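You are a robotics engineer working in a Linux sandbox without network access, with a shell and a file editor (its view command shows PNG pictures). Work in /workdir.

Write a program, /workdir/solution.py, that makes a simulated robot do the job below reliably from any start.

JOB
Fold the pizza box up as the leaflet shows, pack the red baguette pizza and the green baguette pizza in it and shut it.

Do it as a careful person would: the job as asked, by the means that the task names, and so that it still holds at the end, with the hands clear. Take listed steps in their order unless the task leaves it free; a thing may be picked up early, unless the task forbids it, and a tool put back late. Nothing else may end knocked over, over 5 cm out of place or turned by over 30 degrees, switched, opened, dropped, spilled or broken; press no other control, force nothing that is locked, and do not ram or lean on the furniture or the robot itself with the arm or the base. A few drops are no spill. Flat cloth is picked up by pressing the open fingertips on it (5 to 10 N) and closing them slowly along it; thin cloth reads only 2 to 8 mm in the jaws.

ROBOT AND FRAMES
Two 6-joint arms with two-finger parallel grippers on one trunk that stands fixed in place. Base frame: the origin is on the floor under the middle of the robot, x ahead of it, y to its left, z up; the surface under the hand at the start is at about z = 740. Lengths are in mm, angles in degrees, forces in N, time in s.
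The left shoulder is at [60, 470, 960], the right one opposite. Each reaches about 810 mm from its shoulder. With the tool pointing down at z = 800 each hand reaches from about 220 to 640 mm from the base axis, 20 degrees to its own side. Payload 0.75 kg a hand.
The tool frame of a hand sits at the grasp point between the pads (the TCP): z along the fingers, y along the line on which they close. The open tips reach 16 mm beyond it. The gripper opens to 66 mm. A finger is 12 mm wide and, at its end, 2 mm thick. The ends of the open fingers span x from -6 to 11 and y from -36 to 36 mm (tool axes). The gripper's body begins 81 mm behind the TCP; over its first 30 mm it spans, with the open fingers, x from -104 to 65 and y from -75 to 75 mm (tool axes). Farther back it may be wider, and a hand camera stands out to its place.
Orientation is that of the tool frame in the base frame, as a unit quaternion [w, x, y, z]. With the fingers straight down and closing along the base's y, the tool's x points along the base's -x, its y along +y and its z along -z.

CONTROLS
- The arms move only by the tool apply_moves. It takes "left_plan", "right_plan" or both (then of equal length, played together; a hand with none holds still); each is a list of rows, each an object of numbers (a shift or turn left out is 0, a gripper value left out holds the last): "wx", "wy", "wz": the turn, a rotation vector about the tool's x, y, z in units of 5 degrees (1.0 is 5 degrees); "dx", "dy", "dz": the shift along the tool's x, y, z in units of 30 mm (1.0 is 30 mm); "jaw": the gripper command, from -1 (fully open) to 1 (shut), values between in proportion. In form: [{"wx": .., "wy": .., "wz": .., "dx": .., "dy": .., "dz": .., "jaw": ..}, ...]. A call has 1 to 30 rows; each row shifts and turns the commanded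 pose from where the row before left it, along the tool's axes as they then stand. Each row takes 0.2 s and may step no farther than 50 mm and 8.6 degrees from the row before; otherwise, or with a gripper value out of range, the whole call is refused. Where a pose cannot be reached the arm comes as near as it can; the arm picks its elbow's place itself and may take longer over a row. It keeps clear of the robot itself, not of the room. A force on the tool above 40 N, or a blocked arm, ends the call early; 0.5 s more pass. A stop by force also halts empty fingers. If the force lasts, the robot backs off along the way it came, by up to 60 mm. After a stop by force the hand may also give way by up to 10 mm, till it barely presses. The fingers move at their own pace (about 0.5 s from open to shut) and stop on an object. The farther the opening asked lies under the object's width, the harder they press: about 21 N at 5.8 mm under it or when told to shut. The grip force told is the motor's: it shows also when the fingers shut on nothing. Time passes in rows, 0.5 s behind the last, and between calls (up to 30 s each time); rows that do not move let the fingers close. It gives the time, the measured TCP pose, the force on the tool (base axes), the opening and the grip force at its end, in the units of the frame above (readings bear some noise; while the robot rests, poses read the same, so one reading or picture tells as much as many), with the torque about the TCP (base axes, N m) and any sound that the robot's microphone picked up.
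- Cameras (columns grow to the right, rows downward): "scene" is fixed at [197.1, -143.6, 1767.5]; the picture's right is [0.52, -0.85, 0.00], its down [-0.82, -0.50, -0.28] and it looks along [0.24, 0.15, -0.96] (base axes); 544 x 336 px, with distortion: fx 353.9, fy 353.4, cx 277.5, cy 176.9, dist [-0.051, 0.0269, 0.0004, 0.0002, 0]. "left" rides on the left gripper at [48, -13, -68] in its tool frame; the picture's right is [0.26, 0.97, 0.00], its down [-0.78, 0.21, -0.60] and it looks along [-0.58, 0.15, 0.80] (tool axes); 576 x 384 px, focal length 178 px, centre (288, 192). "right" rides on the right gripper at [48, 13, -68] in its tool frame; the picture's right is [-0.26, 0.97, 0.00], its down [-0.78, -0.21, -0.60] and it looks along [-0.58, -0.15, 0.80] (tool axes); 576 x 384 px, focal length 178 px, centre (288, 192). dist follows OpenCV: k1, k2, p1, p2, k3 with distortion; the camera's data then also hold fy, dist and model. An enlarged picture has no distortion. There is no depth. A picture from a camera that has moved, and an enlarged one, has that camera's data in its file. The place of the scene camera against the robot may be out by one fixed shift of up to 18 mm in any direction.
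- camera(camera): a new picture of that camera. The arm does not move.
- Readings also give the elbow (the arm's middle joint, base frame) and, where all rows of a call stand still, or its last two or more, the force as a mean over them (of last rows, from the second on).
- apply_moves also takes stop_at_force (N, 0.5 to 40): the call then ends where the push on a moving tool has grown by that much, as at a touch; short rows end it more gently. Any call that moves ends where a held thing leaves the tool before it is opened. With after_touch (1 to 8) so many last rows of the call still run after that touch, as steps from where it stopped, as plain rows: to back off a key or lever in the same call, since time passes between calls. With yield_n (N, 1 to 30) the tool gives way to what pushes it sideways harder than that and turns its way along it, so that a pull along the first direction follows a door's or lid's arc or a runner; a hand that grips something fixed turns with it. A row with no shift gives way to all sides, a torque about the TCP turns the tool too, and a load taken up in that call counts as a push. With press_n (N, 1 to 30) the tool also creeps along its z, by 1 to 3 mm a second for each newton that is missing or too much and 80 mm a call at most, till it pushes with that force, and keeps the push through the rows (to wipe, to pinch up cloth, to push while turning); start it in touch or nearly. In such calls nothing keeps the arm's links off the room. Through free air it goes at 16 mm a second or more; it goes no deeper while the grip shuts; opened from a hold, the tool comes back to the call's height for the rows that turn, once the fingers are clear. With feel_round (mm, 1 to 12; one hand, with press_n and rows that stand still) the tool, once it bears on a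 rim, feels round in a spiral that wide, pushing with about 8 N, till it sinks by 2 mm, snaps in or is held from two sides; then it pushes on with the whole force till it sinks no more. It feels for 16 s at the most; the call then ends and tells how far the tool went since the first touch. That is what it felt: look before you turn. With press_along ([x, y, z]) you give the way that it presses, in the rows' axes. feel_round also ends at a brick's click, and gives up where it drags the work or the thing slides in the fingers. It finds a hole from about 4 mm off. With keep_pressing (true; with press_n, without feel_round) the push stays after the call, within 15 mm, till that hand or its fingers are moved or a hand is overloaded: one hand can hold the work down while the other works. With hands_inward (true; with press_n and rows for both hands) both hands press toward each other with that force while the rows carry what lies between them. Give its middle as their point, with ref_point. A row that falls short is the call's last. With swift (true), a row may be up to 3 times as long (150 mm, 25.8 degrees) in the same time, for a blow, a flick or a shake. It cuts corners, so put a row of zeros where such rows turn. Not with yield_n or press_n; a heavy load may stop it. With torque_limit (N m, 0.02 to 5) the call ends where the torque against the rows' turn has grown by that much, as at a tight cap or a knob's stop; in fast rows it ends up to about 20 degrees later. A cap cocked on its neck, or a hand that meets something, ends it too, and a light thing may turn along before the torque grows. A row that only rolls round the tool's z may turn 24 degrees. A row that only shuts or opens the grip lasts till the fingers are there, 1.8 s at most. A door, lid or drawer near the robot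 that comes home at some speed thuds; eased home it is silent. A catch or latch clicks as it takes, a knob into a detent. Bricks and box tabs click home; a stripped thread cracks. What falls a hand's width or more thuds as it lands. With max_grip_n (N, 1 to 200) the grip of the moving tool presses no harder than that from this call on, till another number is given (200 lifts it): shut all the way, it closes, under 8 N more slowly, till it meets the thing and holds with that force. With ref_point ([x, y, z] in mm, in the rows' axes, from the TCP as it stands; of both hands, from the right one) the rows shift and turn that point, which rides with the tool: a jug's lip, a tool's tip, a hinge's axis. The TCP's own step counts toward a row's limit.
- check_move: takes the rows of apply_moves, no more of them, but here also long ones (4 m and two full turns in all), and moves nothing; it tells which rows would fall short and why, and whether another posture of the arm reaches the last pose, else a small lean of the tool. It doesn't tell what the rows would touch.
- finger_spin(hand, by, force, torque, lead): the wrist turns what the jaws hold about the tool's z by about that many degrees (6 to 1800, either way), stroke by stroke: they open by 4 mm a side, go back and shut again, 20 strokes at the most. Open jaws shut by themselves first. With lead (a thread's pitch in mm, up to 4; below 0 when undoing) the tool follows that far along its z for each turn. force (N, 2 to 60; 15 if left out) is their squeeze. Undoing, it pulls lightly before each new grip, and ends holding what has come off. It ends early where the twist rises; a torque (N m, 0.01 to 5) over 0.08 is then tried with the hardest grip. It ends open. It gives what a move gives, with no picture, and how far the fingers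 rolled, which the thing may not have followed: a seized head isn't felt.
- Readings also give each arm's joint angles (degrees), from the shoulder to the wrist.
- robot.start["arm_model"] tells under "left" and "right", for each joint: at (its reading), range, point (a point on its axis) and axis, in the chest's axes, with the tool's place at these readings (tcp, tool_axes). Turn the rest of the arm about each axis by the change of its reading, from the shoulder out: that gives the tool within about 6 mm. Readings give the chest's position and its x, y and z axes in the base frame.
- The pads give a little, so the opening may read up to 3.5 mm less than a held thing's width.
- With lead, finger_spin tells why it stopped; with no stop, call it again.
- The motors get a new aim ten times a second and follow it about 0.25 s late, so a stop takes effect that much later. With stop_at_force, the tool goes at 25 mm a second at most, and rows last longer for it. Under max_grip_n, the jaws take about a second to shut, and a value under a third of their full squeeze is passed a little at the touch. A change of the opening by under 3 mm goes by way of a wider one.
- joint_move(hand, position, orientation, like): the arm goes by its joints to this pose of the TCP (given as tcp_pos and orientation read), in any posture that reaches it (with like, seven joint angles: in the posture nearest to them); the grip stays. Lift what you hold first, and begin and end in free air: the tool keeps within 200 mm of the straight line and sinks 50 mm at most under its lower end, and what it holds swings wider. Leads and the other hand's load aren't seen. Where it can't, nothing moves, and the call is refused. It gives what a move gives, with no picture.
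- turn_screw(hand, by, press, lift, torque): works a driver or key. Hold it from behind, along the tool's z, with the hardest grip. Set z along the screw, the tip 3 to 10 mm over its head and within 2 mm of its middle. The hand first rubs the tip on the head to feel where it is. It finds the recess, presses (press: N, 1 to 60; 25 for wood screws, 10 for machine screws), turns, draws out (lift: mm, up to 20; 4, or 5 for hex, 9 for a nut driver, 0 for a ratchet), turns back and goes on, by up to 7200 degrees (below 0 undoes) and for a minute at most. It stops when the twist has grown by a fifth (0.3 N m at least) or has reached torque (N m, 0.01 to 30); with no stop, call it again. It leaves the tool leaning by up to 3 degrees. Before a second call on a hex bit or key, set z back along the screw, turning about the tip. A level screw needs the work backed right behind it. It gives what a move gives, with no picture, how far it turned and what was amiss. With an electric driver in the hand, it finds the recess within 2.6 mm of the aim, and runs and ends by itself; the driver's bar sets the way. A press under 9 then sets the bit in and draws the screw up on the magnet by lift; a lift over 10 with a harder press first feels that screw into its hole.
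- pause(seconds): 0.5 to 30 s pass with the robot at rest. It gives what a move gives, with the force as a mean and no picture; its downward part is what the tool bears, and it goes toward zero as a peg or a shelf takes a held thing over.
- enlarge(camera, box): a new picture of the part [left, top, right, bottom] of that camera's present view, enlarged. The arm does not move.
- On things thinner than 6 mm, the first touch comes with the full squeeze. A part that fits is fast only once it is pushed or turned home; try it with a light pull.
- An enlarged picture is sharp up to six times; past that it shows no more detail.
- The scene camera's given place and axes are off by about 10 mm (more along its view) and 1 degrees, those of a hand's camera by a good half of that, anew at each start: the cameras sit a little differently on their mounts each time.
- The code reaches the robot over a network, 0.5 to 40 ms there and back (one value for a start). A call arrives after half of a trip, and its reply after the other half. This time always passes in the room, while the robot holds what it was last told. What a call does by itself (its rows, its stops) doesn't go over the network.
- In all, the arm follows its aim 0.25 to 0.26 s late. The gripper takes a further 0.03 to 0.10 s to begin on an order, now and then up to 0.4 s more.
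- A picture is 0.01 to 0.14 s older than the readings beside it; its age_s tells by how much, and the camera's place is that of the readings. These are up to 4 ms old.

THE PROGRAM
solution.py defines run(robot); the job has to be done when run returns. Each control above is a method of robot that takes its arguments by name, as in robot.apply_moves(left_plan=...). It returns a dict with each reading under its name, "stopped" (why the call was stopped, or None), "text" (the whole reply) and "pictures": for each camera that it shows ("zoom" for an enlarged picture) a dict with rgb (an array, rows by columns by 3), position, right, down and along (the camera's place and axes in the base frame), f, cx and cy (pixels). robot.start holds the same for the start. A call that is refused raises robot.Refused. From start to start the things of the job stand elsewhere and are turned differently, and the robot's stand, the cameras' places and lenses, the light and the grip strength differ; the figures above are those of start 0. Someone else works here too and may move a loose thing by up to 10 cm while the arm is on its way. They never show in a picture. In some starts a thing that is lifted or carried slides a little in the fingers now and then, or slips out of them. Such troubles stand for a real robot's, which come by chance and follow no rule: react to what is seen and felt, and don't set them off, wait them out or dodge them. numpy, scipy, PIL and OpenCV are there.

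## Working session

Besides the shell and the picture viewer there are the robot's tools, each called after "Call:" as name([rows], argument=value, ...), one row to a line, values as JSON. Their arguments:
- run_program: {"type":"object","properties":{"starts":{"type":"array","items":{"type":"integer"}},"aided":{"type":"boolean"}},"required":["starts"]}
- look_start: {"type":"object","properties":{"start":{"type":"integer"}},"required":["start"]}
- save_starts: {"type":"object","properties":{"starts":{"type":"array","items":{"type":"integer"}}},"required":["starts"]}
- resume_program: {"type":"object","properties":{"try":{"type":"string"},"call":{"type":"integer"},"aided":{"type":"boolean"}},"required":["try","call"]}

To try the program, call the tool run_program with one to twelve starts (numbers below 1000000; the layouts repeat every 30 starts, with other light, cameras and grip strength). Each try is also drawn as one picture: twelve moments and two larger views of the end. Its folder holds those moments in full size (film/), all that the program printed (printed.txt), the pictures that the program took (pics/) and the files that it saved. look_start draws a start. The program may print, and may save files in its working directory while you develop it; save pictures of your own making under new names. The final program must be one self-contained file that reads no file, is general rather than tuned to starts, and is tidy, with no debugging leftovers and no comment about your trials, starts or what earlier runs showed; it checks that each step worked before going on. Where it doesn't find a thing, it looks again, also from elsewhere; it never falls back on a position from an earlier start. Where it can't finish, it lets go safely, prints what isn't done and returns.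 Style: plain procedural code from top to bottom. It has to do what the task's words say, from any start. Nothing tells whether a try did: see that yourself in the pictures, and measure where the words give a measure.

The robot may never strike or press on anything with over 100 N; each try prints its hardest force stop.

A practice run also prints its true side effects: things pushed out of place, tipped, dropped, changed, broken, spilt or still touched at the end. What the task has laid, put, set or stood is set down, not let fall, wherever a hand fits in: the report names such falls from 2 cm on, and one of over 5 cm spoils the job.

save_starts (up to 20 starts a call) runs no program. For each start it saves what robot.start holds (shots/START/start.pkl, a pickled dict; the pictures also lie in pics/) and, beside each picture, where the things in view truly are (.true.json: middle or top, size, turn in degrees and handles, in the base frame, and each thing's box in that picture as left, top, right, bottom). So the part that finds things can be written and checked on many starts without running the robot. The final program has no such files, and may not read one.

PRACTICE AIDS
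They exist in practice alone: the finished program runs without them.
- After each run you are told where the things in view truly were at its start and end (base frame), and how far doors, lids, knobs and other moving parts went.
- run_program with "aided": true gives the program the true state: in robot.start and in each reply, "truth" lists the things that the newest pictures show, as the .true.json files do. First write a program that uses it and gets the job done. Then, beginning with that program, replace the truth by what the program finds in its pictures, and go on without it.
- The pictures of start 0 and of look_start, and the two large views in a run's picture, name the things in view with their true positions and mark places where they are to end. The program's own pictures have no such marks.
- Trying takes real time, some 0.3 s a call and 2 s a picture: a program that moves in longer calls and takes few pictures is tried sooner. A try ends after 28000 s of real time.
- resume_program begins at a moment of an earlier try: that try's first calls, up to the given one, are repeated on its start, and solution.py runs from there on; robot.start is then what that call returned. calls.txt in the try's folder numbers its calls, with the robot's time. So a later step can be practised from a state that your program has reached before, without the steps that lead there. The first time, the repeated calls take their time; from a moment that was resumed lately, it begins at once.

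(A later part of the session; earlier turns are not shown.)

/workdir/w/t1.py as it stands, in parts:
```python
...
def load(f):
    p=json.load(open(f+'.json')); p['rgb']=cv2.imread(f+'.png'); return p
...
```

```bash
cd /workdir; sed -n 330,612p w/steps.py; cat w/e25.py; cat w/e23.py; cat w/data22.py; cat w/off.py; cat w/feas.py
```

```text
FRONT = ('front wall', 'wall top', 'inner wall')
FRONT_PATH = [  # the three folds, the place pushed, the hand's slant, its push, and the outer finger's place
    (42, 0, 4, 36, 32, 0, 140), (56, 2, 6, 32, 32, 1, 140), (70, 3, 8, 26, 32, 2, 140), (83, 4, 8, 21, 32, 3, 140),
    (91, 16, 10, 19, 32, 8, 140), (91, 34, 10, 19, 32, 10, 140), (91, 54, 10, 19, 32, 10, 140), (91, 74, 11, 21, 30, 10, 20),
    (91, 92, 14, 25, 25, 9, 6), (91, 97, 28, 31, 18, 8, 3), (91, 97, 44, 36, 10, 8, 2), (91, 97, 58, 38, 3, 8, 2)]


def raising_steps(frame, lean, flip):
    """The outer finger slides under the lifted edge, swings the front wall up and lets it sink back."""
    pose = lambda x, z: placed(frame, vec(x, 0, z), jaws_along_x(-38, lean, flip), flip * 35)
    steps = [(pose(x, -1.5), 66, -frame[1][:, 0] * push - UP * 2) for x, push in ((122, 0), (108, 0), (98, 2))]
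    for a in range(8, 100, 11):
        steps.append((pose(90 * cos(a), 90 * sin(a)), 66, frame[1] @ vec(-sin(a), 0, cos(a)) * min(4.5, a / 6)))
    return steps + [(pose(r * cos(a), r * sin(a)), 66, np.zeros(3)) for a, r in ((75, 90), (58, 90), (42, 90), (28, 150))]


def wall_steps(frame, lean, flip):
    """The inner finger pushes the panels up, over and down. The outer one stays in front of the wall."""
    pose = lambda point, slant, opening: placed(frame, point, jaws_along_x(-slant, lean, flip), -flip * opening / 2)
    steps = []
    for wall, top, inner, out, slant, push, ahead in FRONT_PATH:
        R = rot_y(-wall - top - inner)
        point = rot_y(-wall) @ vec(53.5, 0, 0) + rot_y(-wall - top) @ vec(6.6, 0, 0) + R @ vec(out, 0, -2)
        opening = 66 if ahead > 66 else min(66, (ahead - point[0]) / cos(slant))
        steps.append((pose(point, slant, opening), opening, frame[1] @ R[:, 2] * push))
    return steps


def round_wall(frame, lean, flip, opening):
    """The pose with the fingertips just over the base and the outer finger against the front wall."""
    return placed(frame, vec(CARD / 2, 0, 4.5), jaws_along_x(-2, lean, flip), flip * opening / 2)


def wall_options():
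    for h, along, lean, flip in product(HANDS, (0, -18, 18), (0, -15, 15, -30, 30), (1, -1)):
        frame = ride(crease_frame('front wall'), (vec(0, along, 0), np.eye(3)))
        first, second = raising_steps(frame, lean, flip), wall_steps(frame, lean, flip)
        plan = [(moved(first[0][0], box_dir(0, -25, 60)), 66)] + [step[:2] for step in first[::3] + second[::2]]
        yield h, abs(lean) / 10 + abs(along) / 15, plan, (first, second, (frame, lean, flip))


def fold_front():
    (h, _, _, (first, second, spot)), hover = hold_for(wall_options(), FRONT, ['near front ear', 'far front ear'])
    ARM[h]['tip'] = vec(1.5, 0, 16)
    travel(h, hover, 66)
    settle_on(h, moved(first[0][0], UP * 3), box_dir(0, -6, 6))
    follow(2, **{h: first[:-4]})
    dwell(4)
    follow(4, **{h: first[-4:]})
    move(h, moved(second[0][0], box_dir(0, -20, 25)))
    settle_on(h, second[0][0], box_dir(0, -10, 0))
    follow(**{h: second[1:]})
    follow(**{h: [(round_wall(*spot, 34), 34, np.zeros(3))] * 2})
    for _ in range(8):
        move(h, round_wall(*spot, max(10, S['reply'][h + '_opening'] - 10)), opening=0, rows=4)
        watch(h, 'shut')
        dwell(3)
        watch(h, 'squeezed')
        if S['reply'][h + '_opening'] < 9.5:
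            break
        move(h, round_wall(*spot, S['reply'][h + '_opening']), opening=S['reply'][h + '_opening'] + 1)
    dwell(6)
    watch(h, 'held')
    move(h, wanted(h), opening=30, rows=3)
    shift(h, UP * 70, rows=5)
    S['fold'].update(dict.fromkeys(FRONT + ('near side', 'far side'), 90))
    stop_holding(other(h))


def easing_options():
    for h, lean, flip in product(HANDS, (0, -15, 15, -30, 30), (1, -1)):
        pose = moved(round_wall(crease_frame('front wall'), lean, flip, 9.4), UP * 12)
        yield h, abs(lean) / 10, [(moved(pose, UP * 55), 30), (pose, 30)], pose


def ease_tabs():
    """Squeezes the double wall, then eases the grip while pushing down, so that the tabs find their slots."""
    _, (h, _, _, pose), _, hover = choose(easing_options(), FRONT)
    ARM[h]['tip'] = vec(1.5, 0, 16)
    travel(h, hover, 30)
    settle_on(h, pose, UP * 20)
    for opening in (14, 10, 7, 4, 1):
        move(h, pose, opening=opening, rows=4)
    for push in (10, 14):
        bear(h, (pose, None, -UP * push, 3))
    for opening in (5, 7, 9):
        move(h, pose, opening=opening, push=-UP * 5, rows=6)
        watch(h, opening)
    move(h, pose, opening=30, push=np.zeros(3), rows=3)
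    shift(h, UP * 55)


def pressing_options(point, slant=0):
    for h, (lean, heading), flip in product(HANDS, [(0, 0)] + list(product((15, 30), range(0, 360, 45))), (1, -1)):
        R = rot_x(slant) @ rot_z(heading) @ rot_y(lean) @ rot_z(-heading) @ jaws_along_x(0, 0, flip)
        pose = placed(S['box'], point, R)
        yield h, lean / 5, [(moved(pose, UP * 30), 0), (pose, 0)], pose


def seat_tabs():
    """Presses the wall top down, which drives the tabs home in their slots."""
    _, (h, _, _, pose), _, hover = choose(pressing_options(vec(0, -91.5, 57)), FRONT)
    ARM[h]['tip'] = vec(1.5, 0, 16)
    travel(h, hover, 0)
    settle_on(h, moved(pose, UP * 5), UP * 6)
    for push in (4, 12, 20, 26, 30, 30):
        bear(h, (pose, None, -UP * push, 2))
        watch(h, push)
    dwell(10)
    watch(h, 'held')
    relax(h)
    shift(h, UP * 40)


# ---------------------------------------------------------------- the lid

BACK = ('back wall', 'lid', 'flap')
LID_PATH = [(0, 0, 90), (8, 6, 78), (20, 12, 66), (35, 15, 58), (50, 16, 52)]
UPRIGHT_PATH = [  # the two folds, how far out on the lid the fingers push, their slant and their push
    (28, 6, 168, 48, 0), (42, 9, 168, 44, 1), (56, 12, 168, 40, 2), (70, 14, 168, 35, 2), (82, 16, 168, 35, 2),
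    (91, 20, 160, 35, 2)]
RETURN_PATH = [(91, 20, 160, 35, 2), (68, 12, 168, 35, 0), (42, 4, 172, 40, 0), (24, 0, 200, 40, 0)]


def lid_at(wall, lid, flap=None):
    return dict(zip(BACK, (wall, lid, S['fold']['flap'] if flap is None else flap)))


def lid_poses(spot, out):
    """Where a hand that pinches the flap has to be while it swings the back wall and the lid up."""
    hold = ride(inverse(panel_pose('flap', {'flap': 90})), pinch(*spot, 0, out))
    return [ride(panel_pose('flap', lid_at(*folds)), hold) for folds in LID_PATH]


def lifting_lid_options():
    for h, cost, spot in spots_on('flap', (0, -25, 25)):
        yield h, cost, grab_plan(spot, 'flap') + [(pose, 0) for pose in lid_poses(spot, 19)[1:]], spot


def lid_pushing_options(then):
    """From behind, the shut fingers push the lid upright, and then along a further path."""
    wall, lid = S['fold']['back wall'], S['fold']['lid']
    path = [(wall - 12, lid, 168, 48, 0)] + [row for row in UPRIGHT_PATH if row[0] > min(wall, 80)] + then
    for h, along, lean, flip in product(HANDS, (0, -25, 25), (0, -15, 15, -30, 30), (1, -1)):
        frame, steps = ride(crease_frame('back wall'), (vec(0, along, 0), np.eye(3))), []
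        for wall, lid, out, slant, push in path:
            R = rot_y(-wall - lid)
            point = rot_y(-wall) @ vec(53.2, 0, 0) + R @ vec(out, 0, -1.4)
            steps.append((placed(frame, point, jaws_along_x(-slant, lean, flip), -flip), 0, frame[1] @ R[:, 2] * push))
        plan = [(moved(steps[0][0], frame[1] @ vec(40, 0, 15)), 0)] + [step[:2] for step in steps[::2]]
        yield h, abs(lean) / 10 + abs(along) / 15, plan, steps


def raise_lid():
    """Lifts the lid off the table by its flap, then pushes it upright from behind."""
    moving = family('back wall')
    (h, _, _, spot), hover = hold_for(lifting_lid_options(), moving, also=panel_balls(moving, lid_at(91, 20)))
    poses = lid_poses(spot, grab(h, spot, 'flap', hover))
    watch(other(h), 'holder')
    follow(2, **{h: [(pose, None, np.zeros(3)) for pose in poses[1:] + poses[-1:]]})
    dwell(5)
    watch(h, 'held')
    move(h, poses[-2], poses[-3])
    move(h, poses[-3], opening=60, rows=3)
    shift(h, -poses[-3][1][:, 2] * 50)
    watch(h, 'off')
    S['fold'].update(lid_at(20, 0))
    _, (_, _, _, steps), _, hover = choose((o for o in lid_pushing_options(RETURN_PATH) if o[0] == h), moving)
    travel(h, hover, 0)
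    move(h, steps[0][0])
    follow(2, **{h: steps[1:-3]})
    dwell(8)
    watch(h, 'held')
    follow(3, **{h: steps[-3:]})
    S['fold'].update(lid_at(38, 8))
    stop_holding(other(h))


SHUT_PATH = [(91, 25, 130, 35, 3), (91, 35, 112, 35, 3), (91, 45, 100, 35, 4), (90, 55, 93, 35, 4), (90, 65, 88, 35, 4),
             (90, 65, 88, 35, 4), (90, 66, 88, 35, 4), (90, 67, 88, 35, 5), (90, 71, 87, 35, 6), (90, 75, 86, 35, 7),
             (90, 79, 85, 35, 8), (90, 82, 85, 35, 8), (90, 85, 85, 35, 8), (90, 90, 85, 35, 9)]
TUCK_PATH = [  # the fingertips' place before and over the front wall, their slant and their push
    (34, 86, 28, 0), (10, 85, 28, 0), (-5, 80, 30, 2), (-18, 75, 34, 3), (-17, 68, 38, 3), (-16, 63, 40, 3),
    (-15, 61, 42, 3), (-14, 61, 42, 3), (20, 70, 42, 0), (30, 80, 42, 0)]


def tucking_options(h):
    """The back of the shut fingers bends the flap in till it hangs inside the front wall."""
    for along, lean, flip in product((0, -25, 25), (0, -15, 15, -30, 30), (1, -1)):
        frame = ride(crease_frame('front wall'), (vec(0, along, 0), np.eye(3)))
        steps = [(placed(frame, vec(x, 0, z), jaws_along_x(-slant, lean, flip), -flip * 2.2), 0, -frame[1][:, 0] * push)
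                 for x, z, slant, push in TUCK_PATH]
        yield h, abs(lean) / 10 + abs(along) / 15, [(moved(steps[0][0], box_dir(0, -20, 0)), 0)] + [s[:2] for s in steps], steps


def clamping_options(h):
    for along, lean, flip in product((0, -25, 25), (0, -15, 15, -30, 30), (1, -1)):
        frame = ride(crease_frame('front wall'), (vec(0, along, 0), np.eye(3)))
        pose = placed(frame, vec(-3.3, 0, 20), jaws_along_x(0, lean, flip))
        yield h, abs(lean) / 10 + abs(along) / 15, [(moved(pose, UP * 55), 28), (pose, 28)], pose


def clamp_front(h):
    _, (_, _, _, pose), _, hover = choose(clamping_options(h), FRONT)
    ARM[h]['tip'] = vec(1.5, 0, 16)
    travel(h, hover, 28)
    settle_on(h, pose, UP * 45)
    move(h, pose, opening=12, rows=2)
    move(h, pose, opening=0, rows=4, push=-UP * 3)
    watch(h, 'clamps')


def shut_lid():
    """One hand lowers the lid. The other holds the box at first, and then tucks the flap in."""
    moving = family('back wall')
    _, (h, _, _, steps), _, hover = choose(lid_pushing_options(SHUT_PATH), moving)
    g = other(h)
    _, (_, _, _, tuck), _, ready = choose(tucking_options(g), moving)
    clamp_front(g)
    ARM[h]['tip'] = vec(1.5, 0, 16)
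    travel(h, hover, 0)
    move(h, steps[0][0])
    follow(2, **{h: steps[1:-13]})
    move(g, wanted(g), opening=24, push=np.zeros(3), rows=2)
    shift(g, UP * 45)
    shift(g, box_dir(0, -60, 0), opening=0)
    go(**{g: swing(g, ready)})
    settle_on(g, tuck[0][0], box_dir(0, -8, 0))
    follow(**{h: steps[-13:-9]})
    follow(**{h: steps[-9:] + steps[-1:], g: tuck[1:]})
    S['fold'].update(lid_at(90, 90, 90))
    dwell(15)
    watch(h, 'held')
    relax(h)
    shift(h, -wanted(h)[1][:, 2] * 50)
    watch(h, 'off')


# ---------------------------------------------------------------- the pizzas
# A pizza's frame lies in the middle of its underside, with x across it and y along it.

PLACES = [(vec(s * 31, 2, CARD), rot_z(0)) for s in (1, -1)] + [(vec(0, 2 + s * 31, CARD), rot_z(90)) for s in (1, -1)]


def carrying_options(pizza, place):
    for h, lean, roll, flip, about in product(HANDS, (0, -12, 12, -24, 24, -36, 36), (0, -8, 8), (1, -1), (0, 180)):
        take, put = (placed(frame, vec(0, 7 * np.tan(np.radians(lean)), 3 + abs(roll) / 2), jaws_along_x(roll, lean, flip))
                     for frame in (pizza, ride(S['box'], (place[0], place[1] @ rot_z(about)))))
        plan = [(moved(take, UP * 85), 58), (take, 58), (moved(take, UP * 85), 43), (moved(put, UP * 95), 43), (put, 54)]
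        yield h, abs(lean) / 10 + abs(roll), plan, None


def holding_pizza(h):
    if not 34 < S['reply'][h + '_opening'] < 48:
        raise Trouble('the pizza is not in the fingers')


def pack(name, place):
    _, (h, _, plan, _), _, hover = choose(carrying_options(S['pizzas'][name], place), ['base'], ['pizzas'])
    take, lifted, over, put = (pose for pose, _ in plan[1:])
    ARM[h]['tip'] = vec(1.5, 0, 16)
    travel(h, hover, 58)
    settle_on(h, moved(take, UP * 22), UP * 10)
    move(h, take, rows=3)
    watch(h, 'down')
    move(h, take, opening=0, rows=8, max_grip_n=12)
    watch(h, 'grip')
    holding_pizza(h)
    move(h, moved(take, UP * 10), lifted, rows=3, carrying=True)
    watch(h, 'up')
    move(h, over, rows=8, carrying=True)
    trim(h)
    holding_pizza(h)
    move(h, moved(put, UP * 12), rows=5, carrying=True)
    trim(h)
    watch(h, 'low')
    for push in (2, 6):
        bear(h, (put, None, -UP * push, 3))
        watch(h, 'set')
    move(h, put, opening=54, push=np.zeros(3), rows=3, max_grip_n=200)
    shift(h, UP * 80, rows=4)
    ARM[h]['extra'] = np.zeros(3)
def off(dy):
    S['box']=moved(S['box'],vec(0,dy,0))
STEPS=[('',None,0)]*29+[('shut',lambda:(off(4),shut_lid()),1)]
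def lifts(n):
    for k in range(5):
        if S['fold'][n]<28: attempt(lift,n)
STEPS=[('lift far',lambda:lifts('far side'),1),('bend far',lambda:bend('far side',145),0),
('drag',lambda:drag(box_pose((425,110,0))),0),
('lift near',lambda:lifts('near side'),1),('bend near',lambda:bend('near side',145),1),
('drag',lambda:drag(box_pose((398,100,0))),0),
('fbe',lambda:fold_ear('far back ear'),0),('nbe',lambda:fold_ear('near back ear'),0),
('ffe',lambda:fold_ear('far front ear'),0),('nfe',lambda:fold_ear('near front ear'),0),
('str far',lambda:bend('far side',90),0),('str near',lambda:bend('near side',90),0),
('drag',lambda:drag(box_pose((382,98,0))),0),
('lift I',lambda:lifts('inner wall'),1),('bend I',lambda:bend('inner wall',90),1)]
import glob,re,json,pickle,cv2,numpy as np
SH=dict(zip('ns fs nfe ffe nbe fbe F T I B lid nw fw flap'.split(),['near side','far side','near front ear','far front ear','near back ear','far back ear','front wall','wall top','inner wall','back wall','lid','near wing','far wing','flap']))
out=[]
for r in sorted(glob.glob('runs/0[5-8]*_start22')):
    looks=[l for l in open(r+'/printed.txt') if 'LOOK' in l]; pics=sorted(glob.glob(r+'/pics/*zoom.png'))
    if len(pics)-len(looks) not in (0,1): continue
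    for l,p in zip(looks,pics):
        m=re.search(r'\[(\d+), (-?\d+), \d+\] (-?[\d.]+)',l); fold=dict.fromkeys(SH.values(),0.)
        for k,v in re.findall(r'(\w+)=(-?\d+)',l): fold[SH[k]]=float(v)
        c=json.load(open(p[:-3]+'json')); c['rgb']=cv2.imread(p)[...,::-1].copy()
        out.append(dict(name=p,pic=c,box=np.array([float(x) for x in m.groups()]),fold=fold,line=l.strip()))
pickle.dump(out,open('w/data22.pkl','wb')); print(len(out))
for o in out[::6]: print(o['name'],o['line'][:150])
# offline: exec(open('w/off.py').read()) after mk2.sh with a checkpoint
exec(open('/workdir/solution.py').read())
s,a,d,i=pickle.loads(zlib.decompress(base64.b64decode(CK))); S.update(s); ARM.update(a); D.update(d)
S['reply']={'left_opening':66,'right_opening':66}
def why(h,plan,moving,touched=()):
    things,spared=obstacles(moving),obstacles((*moving,*touched)); q=vec(0,0,90,0,60,0)
    for pose,o in plan:
        q,m=joints_for(h,pose,q); b=balls(h,q,o)
        print('  ',pose[0].round(),'q',q.round(),'margin %.0f room %.0f fing %.0f'%(m,room(b[FINGERS:],things),gap(b[:FINGERS],spared)))
# which plans exist at a box pose: feas.py x y yaw ...
import sys,time; exec(open('/workdir/w/core.py').read()+open('/workdir/w/model.py').read()+open('/workdir/w/steps.py').read())
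np.set_printoptions(precision=1,suppress=True,linewidth=200)
S.update(fold=dict.fromkeys(PANELS,0.),reply={'left_opening':66,'right_opening':66},pizzas={},things=np.array([(625+.58*z,y,740+z,30) for y in range(-30,420,40) for z in range(0,270,35)]))
for h in HANDS: ARM[h]=dict(root=shoulder(h),q=np.zeros(6))
for h in HANDS: ARM[h]['q']=park_joints(h)
class Done(Exception): pass
def travel(h,q,o): raise Done(h)
def one(opts,*m):
    r=ranked(opts,*m); return f"{r[0][1][0][0]}{r[0][0]:.0f}" if r else '--'
def two(opts,*m):
    try: hold_for(opts,*m)
    except Done as e: return f"{other(str(e))[0]}{S['chosen']:.0f}"
    except Trouble: return '--'+one(opts,*m)
def cr(n):
    a=one(lifting_options(n),family(n)); S['fold'][n]=38
    return a+'/'+one(bending_options(n,90 if n=='inner wall' else 145),family(n))
def feas(x):
    S['box']=box_pose(x); F=S['fold']=dict.fromkeys(PANELS,0.); o=[]
    for n in ('far side','near side'): o.append(n[0]+'s:'+cr(n)); F[n]=84
    for n in ('far back ear','near back ear','far front ear','near front ear'): o.append(n[0]+n.split()[1][0]+':'+two(list(ear_options(n)),[n],[PANELS[n][0]])); F[n]=88
    o.append('edge:'+cr('inner wall')); F['inner wall']=43
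    o.append('wall:'+two(list(wall_options()),FRONT,['near front ear','far front ear']))
    F.update({'front wall':90,'wall top':90,'inner wall':90,'near side':88,'far side':88})
    for n in ('far wing','near wing','flap'): o.append(n[:3]+':'+cr(n)); F[n]=60
    print(x,*o,flush=True)
if __name__=='__main__':
    a=list(map(float,sys.argv[1:]))
    for i in range(0,len(a),3): t=time.time(); feas(a[i:i+3])
    print(time.time()-t)
```

```bash
cd /workdir; cat w/tile.py; python3 - <<'E'
import pickle,cv2,numpy as np
d=pickle.load(open('w/data22.pkl','rb'))
for i,o in enumerate(d): print(i,o['name'][5:8],o['name'][-12:],o['line'][5:140])
sel=[d[i] for i in (0,6,14,24,40,52,62,70,76)]
im=[o['pic']['rgb'][...,::-1] for o in sel]
print([x.shape for x in im]); print({k:v for k,v in d[0]['pic'].items() if k!='rgb'})
im=[cv2.resize(x,(544,336)) for x in im]
cv2.imwrite('w/t.png',np.vstack([np.hstack(im[i:i+3]) for i in (0,3,6)]))
E
```

```text
import sys,cv2,numpy as np
# tile.py out ncol scale files...
out,nc,sc=sys.argv[1],int(sys.argv[2]),float(sys.argv[3])
ims=[cv2.imread(f) for f in sys.argv[4:]]
h=max(i.shape[0] for i in ims); w=max(i.shape[1] for i in ims)
o=[]
for f,i in zip(sys.argv[4:],ims):
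    c=np.zeros((h,w,3),np.uint8); c[:i.shape[0],:i.shape[1]]=i
    c=cv2.resize(c,None,fx=sc,fy=sc,interpolation=cv2.INTER_CUBIC if sc>1 else cv2.INTER_AREA)
    cv2.putText(c,f.split('/')[-1][:-4],(3,12),0,0.4,(0,255,255),1); o.append(c)
while len(o)%nc: o.append(np.zeros_like(o[0]))
cv2.imwrite(out,np.vstack([np.hstack(o[i:i+nc]) for i in range(0,len(o),nc)]))
0 053 005_zoom.png start 5 [382, 96, 741] 2.0
1 053 038_zoom.png lift far 30 [369, 98, 741] 2.0
2 053 068_zoom.png bend far 54 [426, 106, 742] 2.0
3 053 083_zoom.png drag 66 [402, 118, 741] 0.0
4 054 005_zoom.png start 5 [382, 96, 741] 2.0
5 054 045_zoom.png lift far 35 [373, 102, 741] 3.0
6 054 067_zoom.png bend far 52 [372, 107, 742] 3.0
7 054 080_zoom.png drag 63 [406, 112, 741] 1.0
8 055 005_zoom.png start 5 [382, 96, 741] 2.0
9 055 027_zoom.png lift far 22 [377, 95, 741] 2.0
10 056 005_zoom.png start 5 [382, 96, 741] 2.0
11 057 005_zoom.png start 5 [382, 96, 741] 2.0
12 057 026_zoom.png lift 21 [372, 95, 741] 3.0
13 057 044_zoom.png lift 35 [367, 93, 741] 3.0
14 057 063_zoom.png lift 50 [358, 93, 742] 4.0
15 057 081_zoom.png lift far 64 [351, 90, 742] 4.0
16 059 005_zoom.png start 5 [382, 96, 741] 2.0
17 059 025_zoom.png lift 21 [373, 95, 741] 3.0 fs=8
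18 059 045_zoom.png lift 36 [368, 92, 741] 2.0 fs=32
19 059 046_zoom.png lift far 37 [368, 92, 741] 2.0 fs=32?
20 059 071_zoom.png bend far 57 [366, 93, 741] 2.0 fs=85 ffe=-3 fbe=-4
21 059 085_zoom.png drag 68 [429, 117, 742] 1.0 fs=85 ffe=-3 fbe=-4
22 060 109_zoom.png  86 [436, 114, 741] 0.0 ns=9 fs=85 ffe=-3 fbe=-4
23 060 126_zoom.png  101 [443, 113, 741] 1.0 ns=32 fs=84 ffe=-3? fbe=-4
24 062 152_zoom.png  120 [482, 120, 741] 3.0 ns=46 fs=84 ffe=-3? fbe=-4
25 063 147_zoom.png  117 [442, 114, 741] 1.0 ns=84 fs=84 nfe=-5 ffe=-3? nbe=-5 fbe=-4
26 063 160_zoom.png  128 [400, 105, 741] 0.0 ns=84 fs=84 nfe=-5 ffe=-3 nbe=-5 fbe=-4
27 063 184_zoom.png  150 [400, 105, 741] 0.0 ns=84 fs=68 nfe=-4 ffe=-3 nbe=-5 fbe=97
28 063 209_zoom.png  172 [400, 105, 741] 0.0 ns=70 fs=68 nfe=-4 ffe=-3 nbe=96 fbe=97
29 063 233_zoom.png  194 [401, 105, 741] 0.0 ns=70 fs=70 nfe=-4 ffe=92 nbe=96 fbe=97
30 063 257_zoom.png  216 [402, 103, 741] 0.0 ns=70 fs=70 nfe=98 ffe=92 nbe=96 fbe=97
31 063 272_zoom.png  230 [401, 103, 741] 1.0 ns=70 fs=86 nfe=98 ffe=92 nbe=96 fbe=97
32 063 287_zoom.png  244 [403, 103, 741] 1.0 ns=85 fs=85 nfe=98 ffe=92 nbe=96 fbe=97
33 063 299_zoom.png  255 [387, 102, 741] 0.0 ns=85 fs=85 nfe=98 ffe=92 nbe=96 fbe=97
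34 063 320_zoom.png  274 [389, 113, 742] 0.0 ns=85 fs=85 nfe=97 ffe=92 nbe=96 fbe=96 I=6
35 063 337_zoom.png  290 [387, 123, 741] 1.0 ns=84 fs=85 nfe=98 ffe=92 nbe=96 fbe=96 I=18
36 063 352_zoom.png  304 [381, 127, 741] 2.0 ns=85 fs=85 nfe=98 ffe=91 nbe=95 fbe=96 I=27
37 063 367_zoom.png  318 [375, 135, 742] 2.0 ns=85 fs=85 nfe=96 ffe=91 nbe=95 fbe=96 I=36
38 063 384_zoom.png  334 [376, 142, 741] 1.0 ns=85 fs=85 nfe=95 ffe=91 nbe=95 fbe=96 I=49
39 064 396_zoom.png  345 [397, 98, 741] 0.0 ns=85 fs=85 nfe=95 ffe=91 nbe=95 fbe=96 I=49
40 064 437_zoom.png  384 [397, 98, 741] 0.0 ns=85 fs=85 nfe=88 ffe=89 nbe=95 fbe=96 F=52 T=12 I=75
41 065 442_zoom.png  387 [397, 99, 741] 0.0 ns=85 fs=85 nfe=88 ffe=89 nbe=95 fbe=96 F=52 T=33 I=73
42 066 321_zoom.png  274 [390, 112, 742] 0.0 ns=85 fs=85 nfe=97 ffe=92 nbe=96 fbe=96 I=5
43 066 332_zoom.png  285 [399, 105, 741] 0.0 ns=85 fs=85 nfe=97 ffe=92 nbe=96 fbe=96 I=5
44 067 341_zoom.png  292 [388, 120, 741] 1.0 ns=85 fs=85 nfe=98 ffe=92 nbe=96 fbe=96 I=18
45 067 356_zoom.png  306 [381, 123, 742] 2.0 ns=85 fs=85 nfe=98 ffe=92 nbe=95 fbe=96 I=27
46 067 368_zoom.png  317 [398, 108, 742] 0.0 ns=85 fs=85 nfe=98 ffe=92 nbe=95 fbe=96 I=27
47 067 411_zoom.png  358 [398, 108, 741] 0.0 ns=85 fs=85 nfe=89 ffe=89 nbe=95 fbe=96 F=52 T=32 I=72
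48 068 321_zoom.png  274 [390, 110, 742] 0.0 ns=85 fs=85 nfe=98 ffe=92 nbe=96 fbe=96 I=3
49 068 340_zoom.png  292 [393, 122, 742] -1.0 ns=84 fs=85 nfe=97 ffe=92 nbe=96 fbe=96 I=7
50 068 359_zoom.png  310 [390, 140, 742] 2.0 ns=84 fs=85 nfe=97 ffe=91 nbe=95 fbe=96 I=11
51 068 378_zoom.png  328 [389, 156, 742] 3.0 ns=84 fs=85 nfe=97 ffe=91 nbe=95 fbe=96 I=14
52 068 395_zoom.png  344 [386, 163, 741] 5.0 ns=84 fs=85 nfe=97 ffe=91 nbe=95 fbe=96 I=18
53 068 407_zoom.png  355 [398, 107, 741] 0.0 ns=85 fs=85 nfe=97 ffe=91 nbe=95 fbe=96 I=18
54 068 451_zoom.png  397 [398, 107, 741] 0.0 ns=85 fs=85 nfe=88 ffe=89 nbe=95 fbe=96 F=52 T=33 I=72
55 069 388_zoom.png  335 [399, 105, 741] 0.0 ns=85 fs=85 nfe=89 ffe=89 nbe=96 fbe=96 F=52 T=55 I=48
56 071 391_zoom.png  337 [400, 106, 741] 1.0 ns=88 fs=88 nfe=90 ffe=90 nbe=96 fbe=96 F=90 T=70 I=109
57 072 407_zoom.png  352 [403, 104, 742] 1.0 ns=88 fs=88 nfe=90 ffe=90 nbe=96 fbe=96 F=90 T=70 I=107
58 073 424_zoom.png  367 [400, 101, 742] 2.0 ns=89 fs=89 nfe=90? ffe=90 nbe=96 fbe=96 F=90 T=77 I=102
59 074 441_zoom.png  382 [400, 101, 741] 2.0 ns=89 fs=89 nfe=90? ffe=90 nbe=96 fbe=96 F=90 T=90 I=89
60 075 454_zoom.png  393 [421, 101, 741] 0.0 ns=90 fs=89 nfe=90? ffe=90 nbe=96 fbe=96 F=90 T=90 I=89
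61 075 471_zoom.png  409 [416, 100, 742] 1.0 ns=90 fs=89 nfe=90? ffe=90? nbe=96 fbe=96 F=90? T=90? I=89? fw=12
62 075 486_zoom.png  424 [414, 97, 742] 2.0 ns=90 fs=89 nfe=90? ffe=90? nbe=96 fbe=96 F=90? T=90? I=89? fw=36
63 075 503_zoom.png  440 [412, 96, 742] 3.0 ns=90 fs=89 nfe=90? ffe=90? nbe=95 fbe=96 F=90? T=90? I=89? fw=84
64 075 519_zoom.png  455 [415, 98, 742] 3.0 ns=90 fs=89 nfe=90? ffe=90? nbe=95 fbe=96 F=90? T=90? I=89 fw=84
65 075 535_zoom.png  471 [419, 95, 742] 3.0 ns=90 fs=89 nfe=90? ffe=90? nbe=95 fbe=96 F=90? T=90? I=89 nw=9 fw=84
66 075 551_zoom.png  486 [420, 94, 742] 2.0 ns=90 fs=89 nfe=90? ffe=90? nbe=95 fbe=96 F=90? T=90? I=90 nw=33 fw=84
67 075 568_zoom.png  502 [417, 92, 741] 2.0 ns=90 fs=89 nfe=90? ffe=90? nbe=95 fbe=96 F=90? T=90 I=90? nw=86 fw=83
68 075 585_zoom.png  519 [423, 86, 742] 3.0 ns=90? fs=89? nfe=90? ffe=90? nbe=95 fbe=96 F=90? T=90? I=90? nw=86 fw=83 flap=10
69 075 601_zoom.png  534 [423, 80, 741] 2.0 ns=90 fs=89? nfe=90? ffe=90? nbe=95 fbe=96 F=90? T=90? I=90? nw=86 fw=83 flap=34
70 075 621_zoom.png  554 [421, 81, 741] 2.0 ns=90 fs=89? nfe=90? ffe=90? nbe=95 fbe=96 F=90? T=90? I=90? nw=86 fw=83 flap=62
71 077 657_zoom.png  587 [424, -11, 741] -2.0 ns=89 fs=89 nfe=90? ffe=90? nbe=82 fbe=95 F=90 T=90 I=90 B=24 lid=-2 nw=86 fw=83 flap=62
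72 077 705_zoom.png  634 [423, -5, 741] -2.0 ns=89 fs=89 nfe=90? ffe=90? nbe=83 fbe=95 F=90 T=89 I=90 B=23 lid=-2 nw=86 fw=83 flap=62
73 078 655_zoom.png  585 [421, 79, 741] 2.0 ns=89 fs=89 nfe=90? ffe=90? nbe=95 fbe=95 F=90 T=90 I=90 B=38 lid=8 nw=86 fw=83 flap=62
74 079 706_zoom.png  634 [430, 66, 741] 5.0 ns=89 fs=89 nfe=90? ffe=90? nbe=93 fbe=93 F=90 T=88 I=91 B=87 lid=80 nw=88 fw=88 flap=12
75 080 705_zoom.png  632 [418, 79, 741] 0.0 ns=90 fs=90 nfe=90? ffe=90? nbe=91 fbe=91 F=90 T=88 I=91 B=90 lid=92 nw=88 fw=88 flap=88
76 081 659_zoom.png  587 [421, 79, 741] 2.0 ns=89? fs=89? nfe=90? ffe=90? nbe=95 fbe=95 F=90? T=90? I=90? B=38 lid=8 nw=86 fw=83 flap=62
77 081 674_zoom.png  602 [421, 80, 741] 2.0 ns=89 fs=89 nfe=90? ffe=90? nbe=95 fbe=95 F=90 T=90 I=90 B=38 lid=7 nw=86 fw=83 flap=62
78 081 689_zoom.png  617 [422, 80, 741] 2.0 ns=89 fs=89 nfe=90? ffe=90? nbe=95 fbe=95 F=90 T=90 I=90 B=38 lid=7 nw=86 fw=83 flap=62
79 082 731_zoom.png  656 [424, 82, 741] 2.0 ns=90 fs=90 nfe=90? ffe=90? nbe=90 fbe=91 F=90 T=88 I=91 B=89 lid=94 nw=88 fw=88 flap=86
[(333, 544, 3), (333, 544, 3), (333, 544, 3), (333, 544, 3), (333, 544, 3), (333, 544, 3), (333, 544, 3), (333, 544, 3), (333, 544, 3)]
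{'position': [238.3, -89.7, 1950.9], 'right': [0.5368, -0.8437, 0.0], 'down': [-0.813, -0.5173, -0.2671], 'along': [0.2254, 0.1434, -0.9637], 'f': 835.3, 'cx': 365.0, 'cy': 113.2, 'age_s': 0.017}
```

View /workdir/w/t.png

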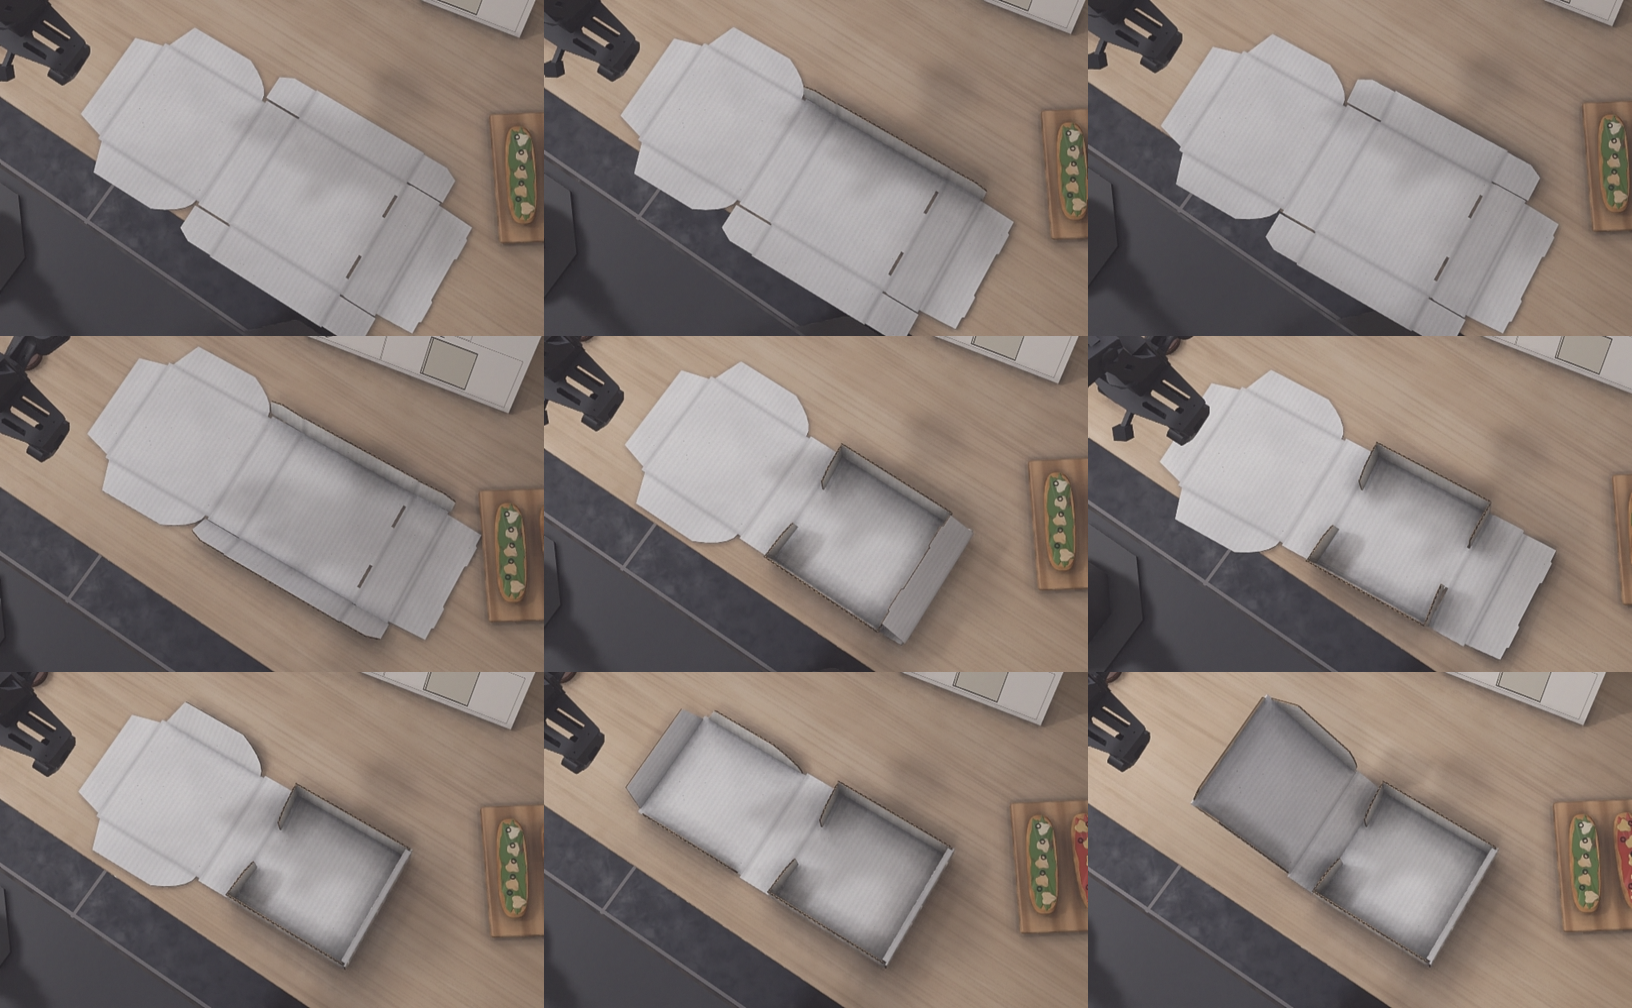

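```bash
cd /workdir; ls shots/0 shots/0/pics; python3 - <<'E'
import pickle,cv2,numpy as np,json,glob
ims=[]
for s in range(30):
    d=pickle.load(open(f'shots/{s}/start.pkl','rb')); im=d['pictures']['scene']['rgb'][...,::-1].copy()
    im=cv2.resize(im,(380,235),interpolation=cv2.INTER_AREA); cv2.putText(im,str(s),(3,15),0,0.6,(0,255,255),2); ims.append(im)
cv2.imwrite('w/t.png',np.vstack([np.hstack(ims[i:i+5]) for i in range(0,30,5)]))
names={}
for s in range(30):
    for f in glob.glob(f'shots/{s}/pics/*scene.true.json'):
        t=json.load(open(f)); t=t['things'] if isinstance(t,dict) else t
        for x in t:
            if not x['name'].startswith('pizza box '): names.setdefault(x['name'],[]).append((s,x.get('centre'),x.get('size'),x.get('yaw')))
for n,v in names.items(): print(n,len(v),v[:2])
E
```

```text
shots/0:
pics
start.pkl

shots/0/pics:
000_left.json
000_left.png
000_left.true.json
000_right.json
000_right.png
000_right.true.json
000_scene.json
000_scene.png
000_scene.true.json
pizza box 30 [(0, [417.0, 54.0, 741.0], [183.0, 193.0, 3.0], 12.0), (1, [397.0, 144.0, 741.0], [183.0, 193.0, 3.0], -18.0)]
red baguette pizza 30 [(0, [440.0, -222.0, 761.0], [43.0, 142.0, 18.0], 101.0), (1, [487.0, -152.0, 761.0], [43.0, 142.0, 18.0], 91.0)]
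green baguette pizza 30 [(0, [450.0, -290.0, 761.0], [43.0, 142.0, 18.0], 96.0), (1, [485.0, -220.0, 761.0], [43.0, 142.0, 18.0], 86.0)]
red napkin 16 [(0, [386.0, -502.0, 757.0], None, None), (2, [336.0, -402.0, 757.0], None, None)]
serving board 24 [(0, [445.0, -256.0, 746.0], [140.0, 190.0, 12.0], 98.0), (1, [486.0, -186.0, 746.0], [140.0, 190.0, 12.0], 88.0)]
yellow dish cloth 4 [(0, [614.0, -503.0, 754.0], None, None), (5, [564.0, -553.0, 754.0], None, None)]
divider 3 [(13, [706.0, -800.0, 769.0], [186.0, 6.0, 46.0], 90.0), (27, [706.0, -800.0, 769.0], [186.0, 6.0, 46.0], 90.0)]
divider stand 1 [(27, [731.0, -800.0, 750.0], [100.0, 90.0, 20.0], 90.0)]
```

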